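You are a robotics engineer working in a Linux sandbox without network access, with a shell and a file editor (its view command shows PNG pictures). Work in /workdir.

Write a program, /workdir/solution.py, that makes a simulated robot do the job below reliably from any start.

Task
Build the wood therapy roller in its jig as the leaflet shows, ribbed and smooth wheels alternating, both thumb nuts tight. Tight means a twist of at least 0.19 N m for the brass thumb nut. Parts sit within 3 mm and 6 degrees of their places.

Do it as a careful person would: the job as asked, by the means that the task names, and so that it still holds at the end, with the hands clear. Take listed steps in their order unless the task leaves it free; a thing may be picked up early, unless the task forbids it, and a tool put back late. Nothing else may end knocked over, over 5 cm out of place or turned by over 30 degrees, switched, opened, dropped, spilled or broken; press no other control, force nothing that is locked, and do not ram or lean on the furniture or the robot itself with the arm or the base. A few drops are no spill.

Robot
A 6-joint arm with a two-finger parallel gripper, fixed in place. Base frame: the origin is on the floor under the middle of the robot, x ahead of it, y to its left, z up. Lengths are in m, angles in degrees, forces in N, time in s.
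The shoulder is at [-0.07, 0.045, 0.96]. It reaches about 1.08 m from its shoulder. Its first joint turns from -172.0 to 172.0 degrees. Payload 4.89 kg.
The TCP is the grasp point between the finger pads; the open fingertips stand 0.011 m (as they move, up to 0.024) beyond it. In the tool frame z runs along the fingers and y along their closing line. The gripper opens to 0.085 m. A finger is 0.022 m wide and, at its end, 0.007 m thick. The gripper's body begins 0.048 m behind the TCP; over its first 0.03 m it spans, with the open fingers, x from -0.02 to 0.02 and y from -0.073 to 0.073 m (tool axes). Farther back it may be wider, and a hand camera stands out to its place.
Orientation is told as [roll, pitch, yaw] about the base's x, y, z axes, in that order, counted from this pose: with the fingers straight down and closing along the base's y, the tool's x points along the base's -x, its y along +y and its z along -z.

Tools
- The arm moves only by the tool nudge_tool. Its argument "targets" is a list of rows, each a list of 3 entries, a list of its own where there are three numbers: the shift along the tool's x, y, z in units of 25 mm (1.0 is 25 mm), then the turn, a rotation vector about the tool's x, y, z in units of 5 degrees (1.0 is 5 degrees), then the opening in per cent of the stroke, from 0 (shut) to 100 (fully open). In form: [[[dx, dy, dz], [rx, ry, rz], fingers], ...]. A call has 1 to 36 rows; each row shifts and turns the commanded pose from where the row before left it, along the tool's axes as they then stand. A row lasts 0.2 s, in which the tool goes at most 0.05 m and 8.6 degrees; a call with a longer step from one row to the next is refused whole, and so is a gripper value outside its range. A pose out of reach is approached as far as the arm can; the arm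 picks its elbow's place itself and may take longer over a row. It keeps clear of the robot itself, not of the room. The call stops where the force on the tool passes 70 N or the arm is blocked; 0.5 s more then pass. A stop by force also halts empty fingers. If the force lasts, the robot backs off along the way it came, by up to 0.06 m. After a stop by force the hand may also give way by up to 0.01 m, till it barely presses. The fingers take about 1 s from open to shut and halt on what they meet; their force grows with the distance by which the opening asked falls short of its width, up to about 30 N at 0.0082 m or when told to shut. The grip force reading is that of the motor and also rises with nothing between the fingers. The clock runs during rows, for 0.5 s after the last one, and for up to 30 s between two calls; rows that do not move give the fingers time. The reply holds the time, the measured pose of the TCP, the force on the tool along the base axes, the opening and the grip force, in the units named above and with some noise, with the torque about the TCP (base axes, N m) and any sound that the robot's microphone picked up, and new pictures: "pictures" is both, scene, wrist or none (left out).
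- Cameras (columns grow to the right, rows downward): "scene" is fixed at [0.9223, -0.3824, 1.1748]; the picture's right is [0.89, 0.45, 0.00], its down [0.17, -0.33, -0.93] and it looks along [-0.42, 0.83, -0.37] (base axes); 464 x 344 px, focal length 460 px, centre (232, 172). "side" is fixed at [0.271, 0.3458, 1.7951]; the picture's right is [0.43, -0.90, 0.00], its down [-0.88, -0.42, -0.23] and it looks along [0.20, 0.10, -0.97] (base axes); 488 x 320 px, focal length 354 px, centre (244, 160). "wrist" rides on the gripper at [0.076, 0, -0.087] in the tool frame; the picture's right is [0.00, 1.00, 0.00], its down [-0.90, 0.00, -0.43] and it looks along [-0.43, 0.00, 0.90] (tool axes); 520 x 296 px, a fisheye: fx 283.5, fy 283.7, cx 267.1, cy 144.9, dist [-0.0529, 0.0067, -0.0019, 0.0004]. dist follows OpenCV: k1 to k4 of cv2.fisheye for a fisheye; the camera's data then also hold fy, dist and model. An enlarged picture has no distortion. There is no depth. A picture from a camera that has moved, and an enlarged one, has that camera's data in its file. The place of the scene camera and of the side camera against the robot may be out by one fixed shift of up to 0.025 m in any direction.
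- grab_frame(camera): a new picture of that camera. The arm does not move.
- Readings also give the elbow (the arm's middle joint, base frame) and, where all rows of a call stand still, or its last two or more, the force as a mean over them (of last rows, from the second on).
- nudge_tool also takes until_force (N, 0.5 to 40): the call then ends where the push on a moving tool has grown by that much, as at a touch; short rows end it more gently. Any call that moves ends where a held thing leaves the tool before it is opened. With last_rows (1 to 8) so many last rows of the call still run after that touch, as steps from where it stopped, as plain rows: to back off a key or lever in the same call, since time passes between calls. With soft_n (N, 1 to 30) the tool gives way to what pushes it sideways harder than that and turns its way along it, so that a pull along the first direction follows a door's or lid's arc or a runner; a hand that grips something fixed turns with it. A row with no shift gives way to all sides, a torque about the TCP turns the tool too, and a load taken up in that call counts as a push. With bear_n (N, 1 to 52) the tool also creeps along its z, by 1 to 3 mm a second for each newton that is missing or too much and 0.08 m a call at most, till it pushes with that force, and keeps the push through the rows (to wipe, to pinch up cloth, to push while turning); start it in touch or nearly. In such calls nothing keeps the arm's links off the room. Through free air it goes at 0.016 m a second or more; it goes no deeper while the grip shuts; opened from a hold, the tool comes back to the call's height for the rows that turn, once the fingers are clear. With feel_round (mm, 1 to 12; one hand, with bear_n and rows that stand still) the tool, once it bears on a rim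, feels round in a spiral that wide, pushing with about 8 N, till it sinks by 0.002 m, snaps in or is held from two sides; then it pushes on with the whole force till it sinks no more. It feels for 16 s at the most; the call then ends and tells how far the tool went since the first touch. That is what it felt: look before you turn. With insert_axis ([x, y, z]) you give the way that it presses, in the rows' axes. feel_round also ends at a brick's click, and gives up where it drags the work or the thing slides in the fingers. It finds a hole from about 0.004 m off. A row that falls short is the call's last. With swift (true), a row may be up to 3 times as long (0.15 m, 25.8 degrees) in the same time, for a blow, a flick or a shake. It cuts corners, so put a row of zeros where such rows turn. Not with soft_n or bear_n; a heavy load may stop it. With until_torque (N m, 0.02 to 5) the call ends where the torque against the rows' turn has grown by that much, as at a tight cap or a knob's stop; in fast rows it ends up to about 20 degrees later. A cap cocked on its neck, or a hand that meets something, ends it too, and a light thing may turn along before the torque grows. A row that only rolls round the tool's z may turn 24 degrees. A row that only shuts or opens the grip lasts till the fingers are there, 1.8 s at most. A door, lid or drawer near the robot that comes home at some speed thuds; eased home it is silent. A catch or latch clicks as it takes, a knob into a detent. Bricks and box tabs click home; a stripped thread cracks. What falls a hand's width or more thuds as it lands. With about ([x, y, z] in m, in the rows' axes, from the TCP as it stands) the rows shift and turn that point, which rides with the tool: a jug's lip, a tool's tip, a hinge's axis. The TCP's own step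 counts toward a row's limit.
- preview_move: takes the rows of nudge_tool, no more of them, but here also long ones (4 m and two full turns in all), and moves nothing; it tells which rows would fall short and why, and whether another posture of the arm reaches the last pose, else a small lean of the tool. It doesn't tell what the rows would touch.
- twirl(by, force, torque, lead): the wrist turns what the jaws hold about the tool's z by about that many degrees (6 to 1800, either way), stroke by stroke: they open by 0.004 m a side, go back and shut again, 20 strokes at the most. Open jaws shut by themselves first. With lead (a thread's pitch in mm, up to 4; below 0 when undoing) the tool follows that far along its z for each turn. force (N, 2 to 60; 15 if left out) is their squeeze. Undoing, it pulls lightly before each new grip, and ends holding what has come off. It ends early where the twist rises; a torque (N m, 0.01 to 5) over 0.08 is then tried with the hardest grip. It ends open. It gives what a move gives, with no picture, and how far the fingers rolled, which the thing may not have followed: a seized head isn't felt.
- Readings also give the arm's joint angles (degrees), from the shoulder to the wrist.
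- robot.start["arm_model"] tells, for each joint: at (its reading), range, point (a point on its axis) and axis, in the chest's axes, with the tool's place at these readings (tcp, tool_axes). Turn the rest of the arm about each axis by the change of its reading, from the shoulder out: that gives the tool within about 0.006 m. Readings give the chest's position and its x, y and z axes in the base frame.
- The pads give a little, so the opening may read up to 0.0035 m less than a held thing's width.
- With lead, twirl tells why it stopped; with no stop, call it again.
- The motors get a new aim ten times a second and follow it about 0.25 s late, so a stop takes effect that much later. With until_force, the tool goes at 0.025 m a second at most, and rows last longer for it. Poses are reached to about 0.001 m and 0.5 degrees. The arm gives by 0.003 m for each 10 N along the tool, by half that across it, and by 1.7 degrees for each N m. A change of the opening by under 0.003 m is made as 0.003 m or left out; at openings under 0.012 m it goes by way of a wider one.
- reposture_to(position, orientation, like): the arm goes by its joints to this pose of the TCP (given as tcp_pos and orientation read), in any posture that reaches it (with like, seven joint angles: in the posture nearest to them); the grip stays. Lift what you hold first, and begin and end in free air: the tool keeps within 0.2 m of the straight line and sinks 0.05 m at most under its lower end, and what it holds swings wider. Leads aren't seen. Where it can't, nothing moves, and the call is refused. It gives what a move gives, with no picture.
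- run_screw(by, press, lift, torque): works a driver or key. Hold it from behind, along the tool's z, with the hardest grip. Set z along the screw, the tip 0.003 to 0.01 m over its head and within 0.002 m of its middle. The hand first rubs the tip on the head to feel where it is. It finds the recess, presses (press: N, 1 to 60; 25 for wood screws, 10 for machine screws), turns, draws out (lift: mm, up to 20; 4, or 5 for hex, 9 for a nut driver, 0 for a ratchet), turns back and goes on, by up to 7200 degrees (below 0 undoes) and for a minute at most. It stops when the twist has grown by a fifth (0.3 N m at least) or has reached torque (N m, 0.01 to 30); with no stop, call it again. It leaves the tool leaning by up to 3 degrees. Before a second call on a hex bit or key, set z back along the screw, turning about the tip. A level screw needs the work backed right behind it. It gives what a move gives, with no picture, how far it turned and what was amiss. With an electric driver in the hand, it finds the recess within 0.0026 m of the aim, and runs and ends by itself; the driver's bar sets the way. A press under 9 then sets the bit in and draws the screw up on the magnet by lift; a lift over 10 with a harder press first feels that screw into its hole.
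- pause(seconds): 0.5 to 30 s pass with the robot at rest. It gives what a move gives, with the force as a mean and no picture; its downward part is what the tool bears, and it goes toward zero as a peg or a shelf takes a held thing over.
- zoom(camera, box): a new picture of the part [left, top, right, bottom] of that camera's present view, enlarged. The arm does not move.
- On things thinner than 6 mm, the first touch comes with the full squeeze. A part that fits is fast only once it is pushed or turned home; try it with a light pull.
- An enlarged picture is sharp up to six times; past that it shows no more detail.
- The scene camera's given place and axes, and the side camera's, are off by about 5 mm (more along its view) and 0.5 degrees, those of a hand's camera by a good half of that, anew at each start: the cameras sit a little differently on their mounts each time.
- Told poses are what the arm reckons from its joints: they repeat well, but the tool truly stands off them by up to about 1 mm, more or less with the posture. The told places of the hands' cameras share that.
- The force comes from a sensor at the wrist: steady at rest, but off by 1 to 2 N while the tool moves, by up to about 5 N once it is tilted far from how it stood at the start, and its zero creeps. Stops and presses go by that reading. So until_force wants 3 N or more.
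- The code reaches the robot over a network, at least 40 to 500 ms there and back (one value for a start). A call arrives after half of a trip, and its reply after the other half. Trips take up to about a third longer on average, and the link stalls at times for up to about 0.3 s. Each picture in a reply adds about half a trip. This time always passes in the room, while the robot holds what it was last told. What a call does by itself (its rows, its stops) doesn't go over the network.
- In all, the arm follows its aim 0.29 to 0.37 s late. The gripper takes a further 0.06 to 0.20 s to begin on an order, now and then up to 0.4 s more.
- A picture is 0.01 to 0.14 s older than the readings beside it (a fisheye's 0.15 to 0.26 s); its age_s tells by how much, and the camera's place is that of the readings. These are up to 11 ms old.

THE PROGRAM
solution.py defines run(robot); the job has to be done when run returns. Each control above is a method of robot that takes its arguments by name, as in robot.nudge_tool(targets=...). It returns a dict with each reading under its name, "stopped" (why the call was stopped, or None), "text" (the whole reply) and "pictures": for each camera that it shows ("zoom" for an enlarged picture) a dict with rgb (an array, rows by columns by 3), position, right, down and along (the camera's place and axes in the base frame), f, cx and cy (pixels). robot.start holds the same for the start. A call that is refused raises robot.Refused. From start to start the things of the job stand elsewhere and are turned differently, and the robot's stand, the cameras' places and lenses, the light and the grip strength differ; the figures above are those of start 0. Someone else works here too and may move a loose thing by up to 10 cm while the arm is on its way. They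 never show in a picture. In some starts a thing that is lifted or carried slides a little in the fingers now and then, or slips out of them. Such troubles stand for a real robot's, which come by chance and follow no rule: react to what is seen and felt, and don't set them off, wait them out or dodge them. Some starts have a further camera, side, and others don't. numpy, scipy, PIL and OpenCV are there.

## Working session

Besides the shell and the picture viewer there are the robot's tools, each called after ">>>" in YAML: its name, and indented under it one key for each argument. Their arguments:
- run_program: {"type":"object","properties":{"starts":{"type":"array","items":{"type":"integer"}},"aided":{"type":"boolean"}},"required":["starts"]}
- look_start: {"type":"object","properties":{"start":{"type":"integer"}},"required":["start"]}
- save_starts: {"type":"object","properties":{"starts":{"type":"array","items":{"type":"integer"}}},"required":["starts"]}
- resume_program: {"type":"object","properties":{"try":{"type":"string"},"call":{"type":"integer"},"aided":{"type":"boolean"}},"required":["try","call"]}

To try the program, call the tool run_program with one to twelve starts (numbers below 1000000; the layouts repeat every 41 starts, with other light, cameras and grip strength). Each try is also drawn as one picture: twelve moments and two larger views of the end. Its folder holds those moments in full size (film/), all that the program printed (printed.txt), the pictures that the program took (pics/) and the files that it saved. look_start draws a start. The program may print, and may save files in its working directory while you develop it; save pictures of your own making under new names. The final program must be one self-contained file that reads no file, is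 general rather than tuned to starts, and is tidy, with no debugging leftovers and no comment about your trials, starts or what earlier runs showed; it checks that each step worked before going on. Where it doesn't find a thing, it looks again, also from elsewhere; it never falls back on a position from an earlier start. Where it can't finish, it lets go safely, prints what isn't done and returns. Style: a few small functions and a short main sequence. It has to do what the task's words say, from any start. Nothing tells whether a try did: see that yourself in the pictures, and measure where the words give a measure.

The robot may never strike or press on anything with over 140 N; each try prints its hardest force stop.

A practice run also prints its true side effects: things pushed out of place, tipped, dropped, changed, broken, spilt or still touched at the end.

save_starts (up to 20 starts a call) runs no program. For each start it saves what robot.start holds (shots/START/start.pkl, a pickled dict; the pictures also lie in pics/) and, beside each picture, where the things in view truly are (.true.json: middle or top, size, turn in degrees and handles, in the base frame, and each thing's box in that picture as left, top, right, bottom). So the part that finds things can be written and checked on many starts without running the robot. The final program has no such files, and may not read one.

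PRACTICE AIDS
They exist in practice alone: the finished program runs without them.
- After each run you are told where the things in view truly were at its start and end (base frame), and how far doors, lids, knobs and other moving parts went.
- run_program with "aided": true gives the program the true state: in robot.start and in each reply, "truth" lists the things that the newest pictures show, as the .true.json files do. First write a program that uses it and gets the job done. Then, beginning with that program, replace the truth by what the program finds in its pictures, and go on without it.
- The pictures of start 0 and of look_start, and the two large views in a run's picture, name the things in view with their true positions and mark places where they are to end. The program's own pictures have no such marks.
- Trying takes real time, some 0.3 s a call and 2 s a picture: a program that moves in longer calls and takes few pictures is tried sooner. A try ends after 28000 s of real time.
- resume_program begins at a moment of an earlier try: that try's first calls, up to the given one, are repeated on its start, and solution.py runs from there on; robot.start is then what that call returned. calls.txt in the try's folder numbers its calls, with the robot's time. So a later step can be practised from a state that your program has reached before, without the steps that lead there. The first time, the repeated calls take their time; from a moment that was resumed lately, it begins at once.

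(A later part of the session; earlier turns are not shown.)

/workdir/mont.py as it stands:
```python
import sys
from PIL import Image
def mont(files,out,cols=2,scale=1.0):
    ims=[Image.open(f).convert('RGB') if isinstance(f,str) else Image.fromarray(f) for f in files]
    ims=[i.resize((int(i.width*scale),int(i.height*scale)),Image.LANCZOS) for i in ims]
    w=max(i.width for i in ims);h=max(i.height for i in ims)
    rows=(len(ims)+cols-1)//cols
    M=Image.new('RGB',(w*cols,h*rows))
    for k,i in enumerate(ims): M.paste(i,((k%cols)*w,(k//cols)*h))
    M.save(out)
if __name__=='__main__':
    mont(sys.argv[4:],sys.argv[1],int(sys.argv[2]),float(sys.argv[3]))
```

View /workdir/runs/029_start7/film.png

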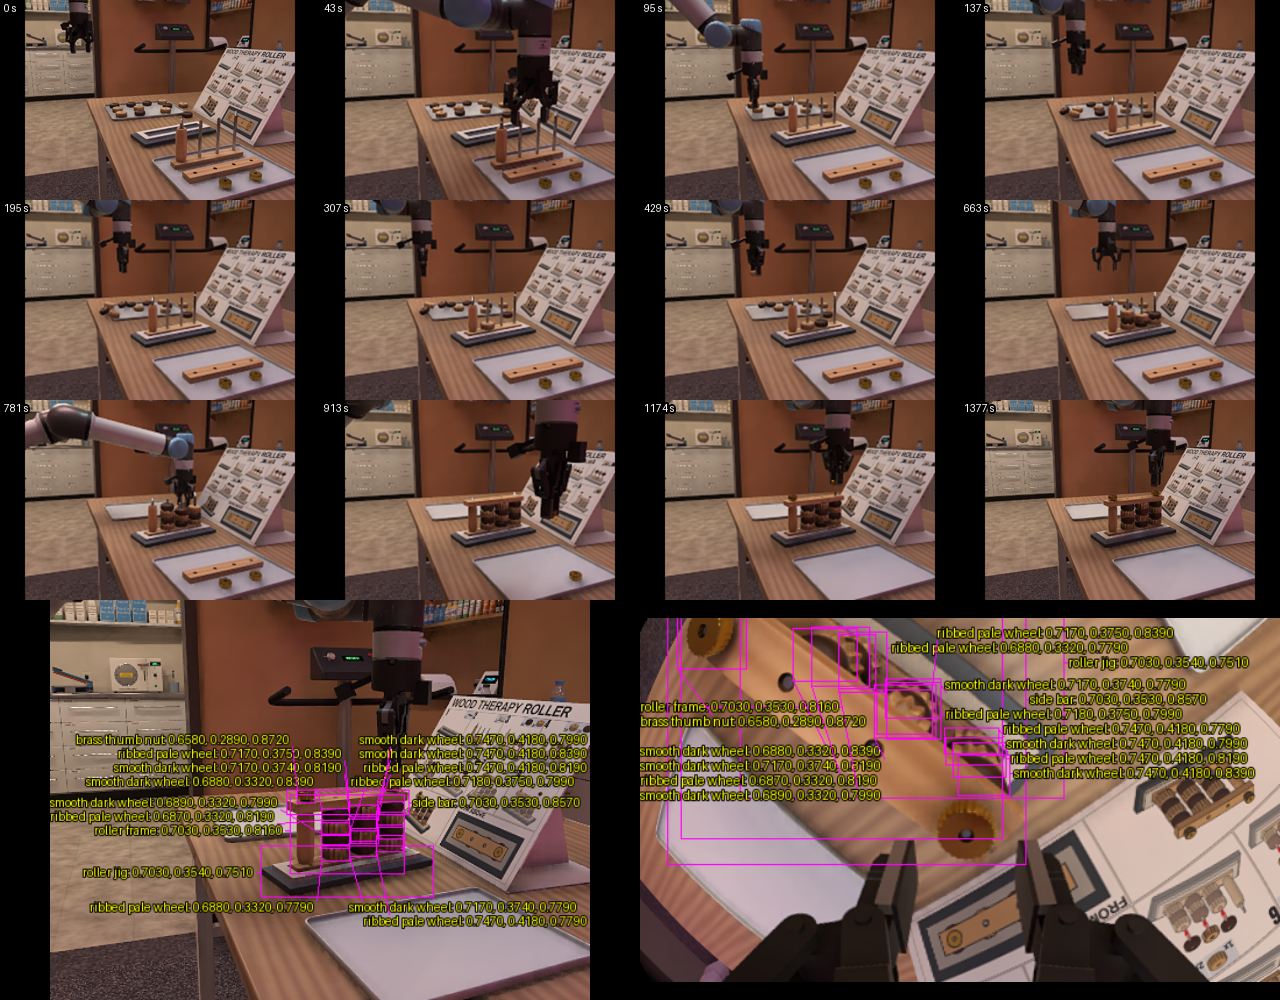

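>>> run_program:
  starts: [30,31,32,33,34,35,36,37,38,39,40]
  aided: false

```text
start 30: the program ran to its end; ended at 1221 s after 527 calls; force stops 0; side effects: none; picture: runs/030_start30/film.png
truly, at the start (base frame, m): roller jig middle [0.652, 0.519, 0.751], turned -127.0 degrees; roller frame middle [0.787, 0.387, 0.805], turned 40.0 degrees; side bar middle [0.828, 0.337, 0.751], turned 40.0 degrees; ribbed pale wheel middle [0.44, 0.695, 0.754], turned -45.0 degrees; smooth dark wheel middle [0.348, 0.71, 0.754], turned 44.0 degrees; ribbed pale wheel middle [0.507, 0.848, 0.754], turned 121.0 degrees; smooth dark wheel middle [0.597, 0.649, 0.75], turned 74.0 degrees; ribbed pale wheel middle [0.44, 0.591, 0.754], turned -45.0 degrees; smooth dark wheel middle [0.605, 0.861, 0.75], turned -52.0 degrees; ribbed pale wheel middle [0.388, 0.643, 0.754], turned -45.0 degrees; smooth dark wheel middle [0.439, 0.824, 0.754], turned 34.0 degrees; ribbed pale wheel middle [0.545, 0.695, 0.754], turned -45.0 degrees; smooth dark wheel middle [0.388, 0.748, 0.754], turned -45.0 degrees; ribbed pale wheel middle [0.548, 0.791, 0.754], turned -99.0 degrees; smooth dark wheel middle [0.493, 0.643, 0.754], turned -45.0 degrees; brass thumb nut middle [0.834, 0.269, 0.751], turned -50.0 degrees
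truly, at the end (base frame, m): roller jig middle [0.652, 0.519, 0.751], turned -127.0 degrees; roller frame middle [0.652, 0.52, 0.816], turned 52.0 degrees; side bar middle [0.652, 0.52, 0.857], turned 53.0 degrees; ribbed pale wheel middle [0.668, 0.541, 0.799], turned -58.0 degrees; smooth dark wheel middle [0.668, 0.541, 0.779], turned 93.0 degrees; ribbed pale wheel middle [0.668, 0.541, 0.839], turned -178.0 degrees; smooth dark wheel middle [0.668, 0.541, 0.819], turned -3.0 degrees; ribbed pale wheel middle [0.637, 0.5, 0.779], turned -67.0 degrees; smooth dark wheel middle [0.699, 0.582, 0.839], turned 17.0 degrees; ribbed pale wheel middle [0.699, 0.582, 0.779], turned -56.0 degrees; smooth dark wheel middle [0.636, 0.5, 0.839], turned -56.0 degrees; ribbed pale wheel middle [0.636, 0.5, 0.819], turned 21.0 degrees; smooth dark wheel middle [0.699, 0.582, 0.799], turned 15.0 degrees; ribbed pale wheel middle [0.699, 0.582, 0.819], turned -34.0 degrees; smooth dark wheel middle [0.636, 0.5, 0.799], turned 14.0 degrees; brass thumb nut middle [0.7, 0.582, 0.871], turned -34.0 degrees

start 31: the program ran to its end; ended at 1280 s after 545 calls; force stops 0; side effects: none; picture: runs/030_start31/film.png
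truly, at the start (base frame, m): roller jig middle [0.75, 0.467, 0.751], turned -45.0 degrees; roller frame middle [0.899, 0.327, 0.805], turned 47.0 degrees; side bar middle [0.947, 0.282, 0.751], turned 47.0 degrees; ribbed pale wheel middle [0.508, 0.638, 0.754], turned -47.0 degrees; smooth dark wheel middle [0.404, 0.642, 0.754], turned -47.0 degrees; ribbed pale wheel middle [0.607, 0.623, 0.754], turned 125.0 degrees; smooth dark wheel middle [0.563, 0.688, 0.754], turned -47.0 degrees; ribbed pale wheel middle [0.517, 0.541, 0.754], turned 57.0 degrees; smooth dark wheel middle [0.667, 0.684, 0.754], turned -47.0 degrees; ribbed pale wheel middle [0.454, 0.588, 0.754], turned -47.0 degrees; smooth dark wheel middle [0.512, 0.743, 0.754], turned -47.0 degrees; ribbed pale wheel middle [0.722, 0.633, 0.75], turned -68.0 degrees; smooth dark wheel middle [0.458, 0.692, 0.754], turned -47.0 degrees; ribbed pale wheel middle [0.617, 0.739, 0.754], turned -47.0 degrees; smooth dark wheel middle [0.559, 0.584, 0.754], turned -47.0 degrees; brass thumb nut middle [0.961, 0.215, 0.751], turned -43.0 degrees
truly, at the end (base frame, m): roller jig middle [0.75, 0.467, 0.751], turned -45.0 degrees; roller frame middle [0.75, 0.466, 0.816], turned 134.0 degrees; side bar middle [0.75, 0.466, 0.857], turned -46.0 degrees; ribbed pale wheel middle [0.731, 0.485, 0.799], turned -152.0 degrees; smooth dark wheel middle [0.732, 0.485, 0.779], turned -90.0 degrees; ribbed pale wheel middle [0.769, 0.447, 0.819], turned 99.0 degrees; smooth dark wheel middle [0.732, 0.485, 0.819], turned -154.0 degrees; ribbed pale wheel middle [0.696, 0.522, 0.779], turned -83.0 degrees; smooth dark wheel middle [0.695, 0.522, 0.839], turned -160.0 degrees; ribbed pale wheel middle [0.768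, 0.448, 0.779], turned -148.0 degrees; smooth dark wheel middle [0.768, 0.448, 0.839], turned -83.0 degrees; ribbed pale wheel middle [0.695, 0.522, 0.819], turned 136.0 degrees; smooth dark wheel middle [0.695, 0.522, 0.799], turned -83.0 degrees; ribbed pale wheel middle [0.731, 0.485, 0.839], turned -154.0 degrees; smooth dark wheel middle [0.768, 0.448, 0.799], turned -82.0 degrees; brass thumb nut middle [0.695, 0.522, 0.871], turned 175.0 degrees

start 32: the program ran to its end; ended at 1040 s after 423 calls; force stops 0; side effects: none; picture: runs/030_start32/film.png
truly, at the start (base frame, m): roller jig middle [0.64, 0.448, 0.751], turned -124.0 degrees; roller frame middle [0.861, 0.282, 0.805], turned 31.0 degrees; side bar middle [0.894, 0.227, 0.751], turned 31.0 degrees; ribbed pale wheel middle [0.482, 0.593, 0.754], turned -41.0 degrees; smooth dark wheel middle [0.377, 0.586, 0.754], turned -41.0 degrees; ribbed pale wheel middle [0.523, 0.753, 0.754], turned -41.0 degrees; smooth dark wheel middle [0.53, 0.649, 0.754], turned -41.0 degrees; ribbed pale wheel middle [0.489, 0.489, 0.754], turned -41.0 degrees; smooth dark wheel middle [0.65, 0.646, 0.754], turned -122.0 degrees; ribbed pale wheel middle [0.423, 0.545, 0.754], turned 42.0 degrees; smooth dark wheel middle [0.475, 0.697, 0.754], turned -41.0 degrees; ribbed pale wheel middle [0.586, 0.6, 0.754], turned -41.0 degrees; smooth dark wheel middle [0.426, 0.642, 0.754], turned -41.0 degrees; ribbed pale wheel middle [0.576, 0.68, 0.754], turned -43.0 degrees; smooth dark wheel middle [0.538, 0.545, 0.754], turned -41.0 degrees; brass thumb nut middle [0.889, 0.158, 0.751], turned -59.0 degrees
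truly, at the end (base frame, m): roller jig middle [0.64, 0.448, 0.751], turned -124.0 degrees; roller frame middle [0.64, 0.448, 0.816], turned 56.0 degrees; side bar middle [0.64, 0.448, 0.857], turned 56.0 degrees; ribbed pale wheel middle [0.655, 0.47, 0.799], turned -43.0 degrees; smooth dark wheel middle [0.655, 0.47, 0.779], turned 15.0 degrees; ribbed pale wheel middle [0.655, 0.47, 0.839], turned 6.0 degrees; smooth dark wheel middle [0.655, 0.47, 0.819], turned -39.0 degrees; ribbed pale wheel middle [0.626, 0.427, 0.779], turned -78.0 degrees; smooth dark wheel middle [0.684, 0.513, 0.839], turned -80.0 degrees; ribbed pale wheel middle [0.684, 0.513, 0.779], turned 44.0 degrees; smooth dark wheel middle [0.625, 0.427, 0.839], turned 20.0 degrees; ribbed pale wheel middle [0.626, 0.427, 0.819], turned 19.0 degrees; smooth dark wheel middle [0.684, 0.513, 0.799], turned 26.0 degrees; ribbed pale wheel middle [0.684, 0.513, 0.819], turned -43.0 degrees; smooth dark wheel middle [0.625, 0.427, 0.799], turned 18.0 degrees; brass thumb nut middle [0.684, 0.513, 0.871], turned -32.0 degrees

start 33: the program ran to its end; ended at 847 s after 530 calls; force stops 0; side effects: none; picture: runs/030_start33/film.png
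truly, at the start (base frame, m): roller jig middle [0.639, 0.522, 0.751], turned 39.0 degrees; roller frame middle [0.826, 0.362, 0.805], turned 45.0 degrees; side bar middle [0.872, 0.316, 0.751], turned 45.0 degrees; ribbed pale wheel middle [0.441, 0.695, 0.754], turned -45.0 degrees; smooth dark wheel middle [0.336, 0.695, 0.754], turned -45.0 degrees; ribbed pale wheel middle [0.493, 0.852, 0.754], turned -45.0 degrees; smooth dark wheel middle [0.607, 0.75, 0.754], turned 148.0 degrees; ribbed pale wheel middle [0.441, 0.59, 0.754], turned -45.0 degrees; smooth dark wheel middle [0.547, 0.774, 0.754], turned -140.0 degrees; ribbed pale wheel middle [0.388, 0.643, 0.754], turned -45.0 degrees; smooth dark wheel middle [0.441, 0.8, 0.754], turned -45.0 degrees; ribbed pale wheel middle [0.545, 0.695, 0.754], turned -45.0 degrees; smooth dark wheel middle [0.388, 0.747, 0.754], turned -45.0 degrees; ribbed pale wheel middle [0.611, 0.871, 0.75], turned 23.0 degrees; smooth dark wheel middle [0.493, 0.643, 0.754], turned -45.0 degrees; brass thumb nut middle [0.883, 0.248, 0.751], turned -45.0 degrees
truly, at the end (base frame, m): roller jig middle [0.639, 0.522, 0.751], turned 39.0 degrees; roller frame middle [0.639, 0.521, 0.816], turned -141.0 degrees; side bar middle [0.872, 0.316, 0.751], turned 45.0 degrees; ribbed pale wheel middle [0.62, 0.505, 0.799], turned -69.0 degrees; smooth dark wheel middle [0.619, 0.505, 0.779], turned -13.0 degrees; ribbed pale wheel middle [0.579, 0.472, 0.819], turned -95.0 degrees; smooth dark wheel middle [0.607, 0.75, 0.754], turned 148.0 degrees; ribbed pale wheel middle [0.66, 0.538, 0.779], turned -79.0 degrees; smooth dark wheel middle [0.659, 0.538, 0.839], turned -129.0 degrees; ribbed pale wheel middle [0.579, 0.472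, 0.779], turned -71.0 degrees; smooth dark wheel middle [0.619, 0.504, 0.819], turned -141.0 degrees; ribbed pale wheel middle [0.659, 0.538, 0.819], turned -66.0 degrees; smooth dark wheel middle [0.579, 0.472, 0.799], turned -117.0 degrees; ribbed pale wheel middle [0.611, 0.871, 0.75], turned 23.0 degrees; smooth dark wheel middle [0.659, 0.538, 0.799], turned 16.0 degrees; brass thumb nut middle [0.883, 0.248, 0.751], turned -45.0 degrees
Stopped, because no ribbed wheel is to be seen. Not done: wheel 4 on rod 2, wheel 4 on rod 3, the side bar, the first thumb nut, the second thumb nut.

start 34: the program ran to its end; ended at 1203 s after 450 calls; force stops 0; side effects: none; picture: runs/030_start34/film.png
truly, at the start (base frame, m): roller jig middle [0.667, 0.404, 0.751], turned -120.0 degrees; roller frame middle [0.812, 0.262, 0.805], turned 48.0 degrees; side bar middle [0.86, 0.219, 0.751], turned 48.0 degrees; ribbed pale wheel middle [0.507, 0.63, 0.754], turned -168.0 degrees; smooth dark wheel middle [0.371, 0.574, 0.754], turned -42.0 degrees; ribbed pale wheel middle [0.52, 0.739, 0.754], turned -42.0 degrees; smooth dark wheel middle [0.635, 0.764, 0.75], turned -12.0 degrees; ribbed pale wheel middle [0.48, 0.475, 0.754], turned -42.0 degrees; smooth dark wheel middle [0.591, 0.592, 0.754], turned 126.0 degrees; ribbed pale wheel middle [0.432, 0.534, 0.754], turned 14.0 degrees; smooth dark wheel middle [0.47, 0.684, 0.754], turned -42.0 degrees; ribbed pale wheel middle [0.699, 0.612, 0.75], turned 47.0 degrees; smooth dark wheel middle [0.42, 0.629, 0.754], turned -42.0 degrees; ribbed pale wheel middle [0.575, 0.689, 0.754], turned -42.0 degrees; smooth dark wheel middle [0.548, 0.523, 0.754], turned -79.0 degrees; brass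 thumb nut middle [0.875, 0.151, 0.751], turned -42.0 degrees
truly, at the end (base frame, m): roller jig middle [0.667, 0.404, 0.751], turned -120.0 degrees; roller frame middle [0.667, 0.404, 0.816], turned 59.0 degrees; side bar middle [0.666, 0.404, 0.857], turned 60.0 degrees; ribbed pale wheel middle [0.68, 0.426, 0.799], turned -104.0 degrees; smooth dark wheel middle [0.679, 0.426, 0.779], turned 5.0 degrees; ribbed pale wheel middle [0.706, 0.471, 0.819], turned 10.0 degrees; smooth dark wheel middle [0.706, 0.471, 0.839], turned -6.0 degrees; ribbed pale wheel middle [0.653, 0.381, 0.779], turned 12.0 degrees; smooth dark wheel middle [0.679, 0.427, 0.819], turned -155.0 degrees; ribbed pale wheel middle [0.706, 0.471, 0.779], turned 26.0 degrees; smooth dark wheel middle [0.653, 0.382, 0.839], turned 37.0 degrees; ribbed pale wheel middle [0.679, 0.427, 0.839], turned -28.0 degrees; smooth dark wheel middle [0.706, 0.471, 0.799], turned 16.0 degrees; ribbed pale wheel middle [0.653, 0.381, 0.819], turned -37.0 degrees; smooth dark wheel middle [0.653, 0.382, 0.799], turned -159.0 degrees; brass thumb nut middle [0.627, 0.337, 0.872], turned -21.0 degrees

start 35: the program ran to its end; ended at 980 s after 379 calls; force stops 0; side effects: none; picture: runs/030_start35/film.png
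truly, at the start (base frame, m): roller jig middle [0.695, 0.391, 0.751], turned -161.0 degrees; roller frame middle [0.864, 0.154, 0.805], turned 40.0 degrees; side bar middle [0.906, 0.104, 0.751], turned 40.0 degrees; ribbed pale wheel middle [0.476, 0.518, 0.754], turned -45.0 degrees; smooth dark wheel middle [0.371, 0.518, 0.754], turned -45.0 degrees; ribbed pale wheel middle [0.528, 0.675, 0.754], turned -45.0 degrees; smooth dark wheel middle [0.588, 0.624, 0.754], turned -40.0 degrees; ribbed pale wheel middle [0.476, 0.414, 0.754], turned -45.0 degrees; smooth dark wheel middle [0.633, 0.571, 0.754], turned -45.0 degrees; ribbed pale wheel middle [0.424, 0.466, 0.754], turned -45.0 degrees; smooth dark wheel middle [0.476, 0.623, 0.754], turned -45.0 degrees; ribbed pale wheel middle [0.581, 0.518, 0.754], turned -45.0 degrees; smooth dark wheel middle [0.424, 0.571, 0.754], turned -45.0 degrees; ribbed pale wheel middle [0.643, 0.672, 0.75], turned 179.0 degrees; smooth dark wheel middle [0.528, 0.466, 0.754], turned -45.0 degrees; brass thumb nut middle [0.912, 0.036, 0.751], turned -50.0 degrees
truly, at the end (base frame, m): roller jig middle [0.695, 0.391, 0.751], turned -161.0 degrees; roller frame middle [0.694, 0.391, 0.816], turned -161.0 degrees; side bar middle [0.695, 0.391, 0.857], turned 19.0 degrees; ribbed pale wheel middle [0.67, 0.382, 0.799], turned -79.0 degrees; smooth dark wheel middle [0.67, 0.382, 0.779], turned -35.0 degrees; ribbed pale wheel middle [0.62, 0.365, 0.819], turned -30.0 degrees; smooth dark wheel middle [0.621, 0.365, 0.839], turned -72.0 degrees; ribbed pale wheel middle [0.719, 0.399, 0.779], turned -114.0 degrees; smooth dark wheel middle [0.719, 0.399, 0.839], turned -111.0 degrees; ribbed pale wheel middle [0.621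, 0.365, 0.779], turned -84.0 degrees; smooth dark wheel middle [0.669, 0.382, 0.819], turned -17.0 degrees; ribbed pale wheel middle [0.719, 0.399, 0.819], turned -18.0 degrees; smooth dark wheel middle [0.621, 0.365, 0.799], turned -16.0 degrees; ribbed pale wheel middle [0.67, 0.382, 0.839], turned 168.0 degrees; smooth dark wheel middle [0.719, 0.399, 0.799], turned -1.0 degrees; brass thumb nut middle [0.768, 0.416, 0.872], turned -61.0 degrees

start 36: the program ran to its end; ended at 1045 s after 382 calls; force stops 0; side effects: none; picture: runs/030_start36/film.png
truly, at the start (base frame, m): roller jig middle [0.631, 0.445, 0.751], turned -118.0 degrees; roller frame middle [0.764, 0.274, 0.805], turned 36.0 degrees; side bar middle [0.802, 0.221, 0.751], turned 36.0 degrees; ribbed pale wheel middle [0.37, 0.624, 0.754], turned -45.0 degrees; smooth dark wheel middle [0.265, 0.624, 0.754], turned -45.0 degrees; ribbed pale wheel middle [0.422, 0.781, 0.754], turned -45.0 degrees; smooth dark wheel middle [0.422, 0.677, 0.754], turned -45.0 degrees; ribbed pale wheel middle [0.37, 0.52, 0.754], turned -45.0 degrees; smooth dark wheel middle [0.567, 0.755, 0.75], turned 172.0 degrees; ribbed pale wheel middle [0.317, 0.572, 0.754], turned -45.0 degrees; smooth dark wheel middle [0.37, 0.729, 0.754], turned -45.0 degrees; ribbed pale wheel middle [0.503, 0.659, 0.754], turned 81.0 degrees; smooth dark wheel middle [0.317, 0.677, 0.754], turned -45.0 degrees; ribbed pale wheel middle [0.474, 0.729, 0.754], turned -45.0 degrees; smooth dark wheel middle [0.422, 0.572, 0.754], turned -45.0 degrees; brass thumb nut middle [0.803, 0.152, 0.751], turned -54.0 degrees
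truly, at the end (base frame, m): roller jig middle [0.631, 0.445, 0.751], turned -118.0 degrees; roller frame middle [0.632, 0.445, 0.816], turned 61.0 degrees; side bar middle [0.631, 0.446, 0.857], turned 61.0 degrees; ribbed pale wheel middle [0.644, 0.467, 0.799], turned -45.0 degrees; smooth dark wheel middle [0.644, 0.467, 0.779], turned 18.0 degrees; ribbed pale wheel middle [0.644, 0.468, 0.839], turned 11.0 degrees; smooth dark wheel middle [0.644, 0.467, 0.819], turned -47.0 degrees; ribbed pale wheel middle [0.619, 0.422, 0.779], turned -62.0 degrees; smooth dark wheel middle [0.669, 0.513, 0.839], turned -143.0 degrees; ribbed pale wheel middle [0.67, 0.513, 0.779], turned -38.0 degrees; smooth dark wheel middle [0.619, 0.422, 0.839], turned -120.0 degrees; ribbed pale wheel middle [0.619, 0.422, 0.819], turned 156.0 degrees; smooth dark wheel middle [0.669, 0.513, 0.799], turned -125.0 degrees; ribbed pale wheel middle [0.67, 0.513, 0.819], turned -49.0 degrees; smooth dark wheel middle [0.619, 0.422, 0.799], turned -115.0 degrees; brass thumb nut middle [0.594, 0.377, 0.872], turned -13.0 degrees

start 37: the program ran to its end; ended at 1064 s after 434 calls; force stops 0; side effects: none; picture: runs/030_start37/film.png
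truly, at the start (base frame, m): roller jig middle [0.683, 0.448, 0.751], turned 133.0 degrees; roller frame middle [0.809, 0.273, 0.805], turned 42.0 degrees; side bar middle [0.852, 0.224, 0.751], turned 42.0 degrees; ribbed pale wheel middle [0.42, 0.615, 0.754], turned -123.0 degrees; smooth dark wheel middle [0.322, 0.641, 0.754], turned -50.0 degrees; ribbed pale wheel middle [0.491, 0.785, 0.754], turned -50.0 degrees; smooth dark wheel middle [0.585, 0.78, 0.75], turned 135.0 degrees; ribbed pale wheel middle [0.418, 0.528, 0.754], turned -50.0 degrees; smooth dark wheel middle [0.56, 0.656, 0.754], turned -124.0 degrees; ribbed pale wheel middle [0.362, 0.568, 0.754], turned -99.0 degrees; smooth dark wheel middle [0.435, 0.737, 0.754], turned -50.0 degrees; ribbed pale wheel middle [0.663, 0.65, 0.75], turned -167.0 degrees; smooth dark wheel middle [0.519, 0.604, 0.754], turned 121.0 degrees; ribbed pale wheel middle [0.539, 0.728, 0.754], turned -50.0 degrees; smooth dark wheel middle [0.479, 0.682, 0.754], turned 15.0 degrees; brass thumb nut middle [0.86, 0.156, 0.751], turned -48.0 degrees
truly, at the end (base frame, m): roller jig middle [0.683, 0.448, 0.751], turned 133.0 degrees; roller frame middle [0.683, 0.449, 0.816], turned 132.0 degrees; side bar middle [0.683, 0.449, 0.857], turned -48.0 degrees; ribbed pale wheel middle [0.665, 0.468, 0.799], turned 138.0 degrees; smooth dark wheel middle [0.665, 0.468, 0.779], turned -90.0 degrees; ribbed pale wheel middle [0.665, 0.468, 0.839], turned -98.0 degrees; smooth dark wheel middle [0.631, 0.507, 0.839], turned 62.0 degrees; ribbed pale wheel middle [0.7, 0.43, 0.779], turned -103.0 degrees; smooth dark wheel middle [0.665, 0.468, 0.819], turned -165.0 degrees; ribbed pale wheel middle [0.631,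 0.506, 0.779], turned 172.0 degrees; smooth dark wheel middle [0.7, 0.43, 0.839], turned 131.0 degrees; ribbed pale wheel middle [0.631, 0.507, 0.819], turned 128.0 degrees; smooth dark wheel middle [0.7, 0.43, 0.799], turned -29.0 degrees; ribbed pale wheel middle [0.7, 0.43, 0.819], turned -156.0 degrees; smooth dark wheel middle [0.631, 0.506, 0.799], turned -86.0 degrees; brass thumb nut middle [0.735, 0.391, 0.872], turned -131.0 degrees

start 38: the program ran to its end; ended at 1090 s after 416 calls; force stops 0; side effects: none; picture: runs/030_start38/film.png
truly, at the start (base frame, m): roller jig middle [0.509, 0.482, 0.751], turned 52.0 degrees; roller frame middle [0.695, 0.36, 0.805], turned 27.0 degrees; side bar middle [0.725, 0.303, 0.751], turned 27.0 degrees; ribbed pale wheel middle [0.334, 0.66, 0.754], turned -45.0 degrees; smooth dark wheel middle [0.23, 0.66, 0.754], turned -45.0 degrees; ribbed pale wheel middle [0.386, 0.817, 0.754], turned -45.0 degrees; smooth dark wheel middle [0.387, 0.712, 0.754], turned -45.0 degrees; ribbed pale wheel middle [0.334, 0.555, 0.754], turned -45.0 degrees; smooth dark wheel middle [0.489, 0.829, 0.75], turned -45.0 degrees; ribbed pale wheel middle [0.295, 0.607, 0.754], turned -30.0 degrees; smooth dark wheel middle [0.334, 0.765, 0.754], turned -45.0 degrees; ribbed pale wheel middle [0.439, 0.66, 0.754], turned -45.0 degrees; smooth dark wheel middle [0.282, 0.712, 0.754], turned -45.0 degrees; ribbed pale wheel middle [0.452, 0.765, 0.754], turned 68.0 degrees; smooth dark wheel middle [0.387, 0.608, 0.754], turned -45.0 degrees; brass thumb nut middle [0.716, 0.235, 0.751], turned -63.0 degrees
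truly, at the end (base frame, m): roller jig middle [0.509, 0.482, 0.751], turned 52.0 degrees; roller frame middle [0.509, 0.482, 0.816], turned -129.0 degrees; side bar middle [0.508, 0.482, 0.857], turned 51.0 degrees; ribbed pale wheel middle [0.492, 0.461, 0.799], turned -61.0 degrees; smooth dark wheel middle [0.492, 0.461, 0.779], turned 15.0 degrees; ribbed pale wheel middle [0.493, 0.461, 0.839], turned -2.0 degrees; smooth dark wheel middle [0.493, 0.461, 0.819], turned -58.0 degrees; ribbed pale wheel middle [0.525, 0.502, 0.779], turned -79.0 degrees; smooth dark wheel middle [0.46, 0.421, 0.839], turned -21.0 degrees; ribbed pale wheel middle [0.46, 0.421, 0.779], turned -36.0 degrees; smooth dark wheel middle [0.525, 0.501, 0.839], turned -129.0 degrees; ribbed pale wheel middle [0.525, 0.502, 0.819], turned 14.0 degrees; smooth dark wheel middle [0.46, 0.421, 0.799], turned -95.0 degrees; ribbed pale wheel middle [0.46, 0.421, 0.819], turned 65.0 degrees; smooth dark wheel middle [0.525, 0.502, 0.799], turned 13.0 degrees; brass thumb nut middle [0.557, 0.542, 0.872], turned -30.0 degrees

start 39: the program ran to its end; ended at 1268 s after 573 calls; force stops 0; side effects: none; picture: runs/030_start39/film.png
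truly, at the start (base frame, m): roller jig middle [0.666, 0.395, 0.751], turned 142.0 degrees; roller frame middle [0.868, 0.281, 0.805], turned 41.0 degrees; side bar middle [0.911, 0.231, 0.751], turned 41.0 degrees; ribbed pale wheel middle [0.476, 0.589, 0.754], turned -45.0 degrees; smooth dark wheel middle [0.371, 0.589, 0.754], turned -45.0 degrees; ribbed pale wheel middle [0.528, 0.746, 0.754], turned -45.0 degrees; smooth dark wheel middle [0.528, 0.641, 0.754], turned -45.0 degrees; ribbed pale wheel middle [0.476, 0.484, 0.754], turned -45.0 degrees; smooth dark wheel middle [0.597, 0.682, 0.754], turned -81.0 degrees; ribbed pale wheel middle [0.436, 0.543, 0.754], turned 125.0 degrees; smooth dark wheel middle [0.476, 0.694, 0.754], turned -45.0 degrees; ribbed pale wheel middle [0.581, 0.589, 0.754], turned -45.0 degrees; smooth dark wheel middle [0.423, 0.663, 0.754], turned 121.0 degrees; ribbed pale wheel middle [0.641, 0.77, 0.75], turned -161.0 degrees; smooth dark wheel middle [0.528, 0.537, 0.754], turned -45.0 degrees; brass thumb nut middle [0.917, 0.163, 0.751], turned -49.0 degrees
truly, at the end (base frame, m): roller jig middle [0.666, 0.395, 0.751], turned 142.0 degrees; roller frame middle [0.666, 0.395, 0.816], turned 141.0 degrees; side bar middle [0.666, 0.395, 0.857], turned -39.0 degrees; ribbed pale wheel middle [0.645, 0.411, 0.799], turned -145.0 degrees; smooth dark wheel middle [0.645, 0.411, 0.779], turned -81.0 degrees; ribbed pale wheel middle [0.605, 0.443, 0.819], turned -111.0 degrees; smooth dark wheel middle [0.645, 0.411, 0.819], turned -148.0 degrees; ribbed pale wheel middle [0.686, 0.379, 0.779], turned -152.0 degrees; smooth dark wheel middle [0.605, 0.444, 0.839], turned -172.0 degrees; ribbed pale wheel middle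 [0.605, 0.443, 0.779], turned 41.0 degrees; smooth dark wheel middle [0.686, 0.378, 0.839], turned -75.0 degrees; ribbed pale wheel middle [0.686, 0.378, 0.819], turned -74.0 degrees; smooth dark wheel middle [0.605, 0.444, 0.799], turned -60.0 degrees; ribbed pale wheel middle [0.646, 0.411, 0.839], turned 143.0 degrees; smooth dark wheel middle [0.686, 0.379, 0.799], turned -65.0 degrees; brass thumb nut middle [0.605, 0.444, 0.873], turned -155.0 degrees
Stopped, because no thumb nut is to be seen. Not done: the second thumb nut.

start 40: the program ran to its end; ended at 694 s after 398 calls; force stops 0; side effects: none; picture: runs/030_start40/film.png
truly, at the start (base frame, m): roller jig middle [0.587, 0.44, 0.751], turned 40.0 degrees; roller frame middle [0.683, 0.301, 0.805], turned 55.0 degrees; side bar middle [0.736, 0.264, 0.751], turned 55.0 degrees; ribbed pale wheel middle [0.37, 0.625, 0.754], turned -45.0 degrees; smooth dark wheel middle [0.249, 0.627, 0.754], turned 159.0 degrees; ribbed pale wheel middle [0.422, 0.782, 0.754], turned -45.0 degrees; smooth dark wheel middle [0.481, 0.72, 0.754], turned 10.0 degrees; ribbed pale wheel middle [0.37, 0.52, 0.754], turned -45.0 degrees; smooth dark wheel middle [0.527, 0.677, 0.754], turned -45.0 degrees; ribbed pale wheel middle [0.317, 0.572, 0.754], turned -45.0 degrees; smooth dark wheel middle [0.38, 0.728, 0.754], turned -180.0 degrees; ribbed pale wheel middle [0.474, 0.625, 0.754], turned -45.0 degrees; smooth dark wheel middle [0.314, 0.666, 0.754], turned 85.0 degrees; ribbed pale wheel middle [0.531, 0.803, 0.75], turned 16.0 degrees; smooth dark wheel middle [0.422, 0.572, 0.754], turned -45.0 degrees; brass thumb nut middle [0.76, 0.199, 0.751], turned -35.0 degrees
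truly, at the end (base frame, m): roller jig middle [0.587, 0.44, 0.751], turned 40.0 degrees; roller frame middle [0.587, 0.441, 0.816], turned -140.0 degrees; side bar middle [0.736, 0.264, 0.751], turned 55.0 degrees; ribbed pale wheel middle [0.567, 0.424, 0.799], turned -71.0 degrees; smooth dark wheel middle [0.567, 0.424, 0.779], turned 121.0 degrees; ribbed pale wheel middle [0.528, 0.391, 0.819], turned -8.0 degrees; smooth dark wheel middle [0.481, 0.72, 0.754], turned 10.0 degrees; ribbed pale wheel middle [0.607, 0.458, 0.779], turned -82.0 degrees; smooth dark wheel middle [0.607, 0.457, 0.839], turned -10.0 degrees; ribbed pale wheel middle [0.528, 0.391, 0.779], turned 11.0 degrees; smooth dark wheel middle [0.568, 0.424, 0.819], turned 174.0 degrees; ribbed pale wheel middle [0.607, 0.458, 0.819], turned 3.0 degrees; smooth dark wheel middle [0.528, 0.391, 0.799], turned -13.0 degrees; ribbed pale wheel middle [0.499, 0.777, 0.758], turned -108.0 degrees; smooth dark wheel middle [0.607, 0.457, 0.799], turned 3.0 degrees; brass thumb nut middle [0.76, 0.199, 0.751], turned -35.0 degrees
Stopped, because no ribbed wheel is to be seen. Not done: wheel 4 on rod 2, wheel 4 on rod 3, the side bar, the first thumb nut, the second thumb nut.
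```

```bash
cd /workdir && ls runs/030_start33 && ls runs/030_start33/pics | tail -30 && tail -60 runs/030_start33/calls.txt | cut -c1-220; cat dev.py; cat devhook.py
```

```text
calls.txt
film
film.png
pics
printed.txt
solution.py
517_wrist.json
517_wrist.png
519_wrist.json
519_wrist.png
521_wrist.json
521_wrist.png
523_zoom.json
523_zoom.png
525_zoom.json
525_zoom.png
533_zoom.json
533_zoom.png
539_zoom.json
539_zoom.png
553_zoom.json
553_zoom.png
566_zoom.json
566_zoom.png
568_wrist.json
568_wrist.png
570_wrist.json
570_wrist.png
572_wrist.json
572_wrist.png
574_wrist.json
574_wrist.png
576_zoom.json
576_zoom.png
579_zoom.json
579_zoom.png
471 778.8 s grab_frame
472 782.8 s nudge_tool
473 783.0 s zoom
474 790.5 s nudge_tool
475 790.8 s zoom
476 792.1 s preview_move
477 792.4 s preview_move
478 792.6 s preview_move
479 792.9 s preview_move
480 793.3 s preview_move
481 797.4 s nudge_tool
482 797.7 s zoom
483 799.1 s preview_move
484 799.4 s preview_move
485 799.6 s preview_move
486 799.9 s preview_move
487 802.2 s nudge_tool
488 802.5 s zoom
489 803.9 s preview_move
490 804.1 s preview_move
491 804.4 s preview_move
492 804.7 s preview_move
493 805.0 s preview_move
494 805.2 s preview_move
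495 805.6 s preview_move
496 805.8 s preview_move
497 806.1 s preview_move
498 806.4 s preview_move
499 806.6 s preview_move
500 807.0 s preview_move
501 809.6 s nudge_tool
502 809.9 s zoom
503 811.2 s preview_move
504 811.5 s preview_move
505 811.8 s preview_move
506 812.1 s preview_move
507 812.3 s preview_move
508 812.6 s preview_move
509 813.0 s preview_move
510 813.3 s preview_move
511 813.5 s preview_move
512 813.8 s preview_move
513 814.0 s preview_move
514 815.4 s nudge_tool
515 815.7 s zoom
516 820.3 s nudge_tool
517 820.5 s grab_frame
518 823.2 s nudge_tool
519 823.5 s grab_frame
520 826.4 s nudge_tool
521 826.7 s grab_frame
522 829.2 s nudge_tool
523 829.5 s grab_frame
524 833.6 s nudge_tool
525 833.8 s zoom
526 841.3 s nudge_tool
527 841.6 s zoom
528 842.9 s nudge_tool
529 844.2 s nudge_tool
530 846.4 s nudge_tool
import glob,pickle,time,cv2,json
exec(''.join(open(f).read() for f in sorted(glob.glob('/workdir/src/[a-z]_*.py'))))
from mont import mont
np.set_printoptions(precision=2,suppress=True,linewidth=170)
def old(s,mounting=np.zeros(6),width=0.085):
    T=np.eye(4);T[:3,3],T[:3,:3]=s['pose']; return Shot(s,mounting,T,width)
def load(run): return pickle.load(open(f'/workdir/runs/{run}/shots.pkl','rb'))
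class Run:
    def __init__(s,name):
        s.dir=glob.glob(f'/workdir/runs/{name}')[0]; s.meta,s.fits=pickle.load(open(s.dir+'/meta.pkl','rb'))
    def shot(s,n):
        m=s.meta[n]; f=[p for p in sorted(glob.glob(s.dir+'/pics/*.png')) if '/000_' not in p][sorted(s.meta).index(n)]
        return Shot(dict(m,rgb=cv2.imread(f)[...,::-1].copy()),m['mounting'],m['tool'],m['width'])
def draw(shot,shape=None,pose=None):
    im=shot.lens['rgb'].copy(); 
    cs,_=cv2.findContours(shot.free.astype(np.uint8),cv2.RETR_LIST,cv2.CHAIN_APPROX_SIMPLE); cv2.drawContours(im,cs,-1,(255,255,0),1)
    if shape:
        r=shape(carry(np.linalg.inv(pose),shot.pose[:3,3]))
        for q in shot.project(carry(pose,r[:,:3])): cv2.circle(im,(int(round(q[0]*16)),int(round(q[1]*16))),14,(0,255,0),-1,cv2.LINE_AA,4)
    return im
if __name__=='__main__':
    import sys
    R=Run(sys.argv[1]); ims=[]
    for n in map(int,sys.argv[4:]):
        F=[f for f in R.fits if n in f['n']]
        ims.append(draw(R.shot(n),globals()[F[-1]['shape']],F[-1]['pose']) if F else draw(R.shot(n)))
    mont(ims,'tmp/a.png',int(sys.argv[2]),float(sys.argv[3]))


# ================= development hooks
import pickle, time, traceback, inspect as _inspect
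np.set_printoptions(precision=2,suppress=True,linewidth=200)
_L=open('log.txt','w'); _FITS=[]; _T={'n':0,'truth':[]}
def log(*a): print(*a,file=_L,flush=True)
def _p(p): return '[%.1f %.1f %.1f y%.1f t%.1f]'%(*(p[:3,3]*1e3),yaw_of(p),tilt_of(p))
class _Robot:
    def __init__(s,r): s._r=r; s.start=r.start; s.Refused=r.Refused
    def __getattr__(s,name):
        def f(**k):
            t0=time.time(); r=getattr(s._r,name)(**k); _T['n']+=1; _T[name]=_T.get(name,0)+time.time()-t0; _T['#'+name]=_T.get('#'+name,0)+1
            if r.get('truth') and r.get('pictures'): _T['truth']=r['truth']
            for p in (r.get('pictures') or {}).values(): p['n']=_T['n']
            if name=='nudge_tool':
                log('    #%d t%.0f rows%d g%.0f %s -> %s %s w%.1f F%s %s'%(_T['n'],r['clock'],len(k['targets']),k['targets'][-1][2],' '.join(f'{a}={b}' for a,b in k.items() if a!='targets'),(np.array(r['tcp_pos'])*1e3).round(1),r['orientation'],r['grip_width']*1e3,r['force'],(r['stopped'] or '')[:150]),*[l for l in r['text'].split('\n') if any(w in l for w in('sound','heard','short','felt','feel'))])
            elif name in('twirl','pause'): log('    #%d'%_T['n'],name,k,' | '.join(l for l in r['text'].split('\n') if not l.startswith(('chest','elbow','joint'))))
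            return r
        return f
def _near(p):
    if not _T['truth']: return ''
    t=min(_T['truth'],key=lambda t:norm(np.array(t['centre'][:2])-p[:2,3])+abs(t['foot_top_z'][0]-p[2,3]))
    return 'true %s d=%s dz=%.1f yaw%.0f tilt%.0f'%(t['name'],((p[:2,3]-t['centre'][:2])*1e3).round(1),(p[2,3]-t['foot_top_z'][0])*1e3,t['yaw'],t['tilt'])
_fit=fit
def fit(shots,shape,pose,spread,reach=0.003,mounting=None):
    p,q=_fit(shots,shape,pose,spread,reach,mounting)
    who=_inspect.stack(0)[1].function
    who=[f.function for f in _inspect.stack(0)[1:7] if f.function[0]!='<' and f.function!='best_fit'][0]
    if who not in('candidates','leaning_wheel','long_parts'):
        d=inv(pose)@p
        log('  fit',who,shape.__name__,[s.lens['n'] for s in shots],_p(p),'q%.2f'%q,'step',(d[:3,3]*1e3).round(1),_near(p),*([] if mounting is None else [mounting[:3]*1e3,np.degrees(mounting[3:])]))
        _FITS.append(dict(who=who,shape=shape.__name__,n=[s.lens['n'] for s in shots],prior=pose,spread=spread,reach=reach,pose=p,q=q,truth=_T['truth']))
    return p,q
_SHOTS={}
_init=Shot.__init__
def _shot(s,picture,mounting,tool,width):
    _init(s,picture,mounting,tool,width); _SHOTS[picture['n']]=dict({k:v for k,v in picture.items() if k!='rgb'},tool=tool,width=width,mounting=mounting.copy())
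Shot.__init__=_shot
def _wrap(name,show=None):
    f=globals().get(name)
    if f is None: return
    def g(*a,**k):
        if not show: log(name,*[getattr(x,'name',x) for x in a if isinstance(x,(int,Kind))])
        try: r=f(*a,**k)
        except (Failed,Hopeless) as e: log('!! FAILED in',name,':',e); raise
        if show: log('  ',name,show(r))
        return r
    globals()[name]=g
for _n in 'survey find_jig seat_frame thread_wheel lay_bar fit_nut set_down recover'.split(): _wrap(_n)
_wrap('leaning_wheel',lambda r:None if r is None else _p(r)); _wrap('ribbing',lambda r:'%.3f'%r); _wrap('wheel_on_top',lambda r:r)
_wrap('candidates',lambda r:[(round(p[0,3]*1e3),round(p[1,3]*1e3)) for p in r])
_pal=paleness
def paleness(shots,w):
    r=_pal(shots,w)
    if len(shots)==1: log('   paleness %.2f'%r)
    return r
_run=run
def run(robot):
    t=time.time()
    try: _run(_Robot(robot))
    except Exception: log(traceback.format_exc()); print(traceback.format_exc()[-600:])
    log({k:round(v) for k,v in _T.items() if k!='truth'},'cpu',time.process_time(),'real',time.time()-t)
    pickle.dump((_SHOTS,_FITS),open('meta.pkl','wb'))
```

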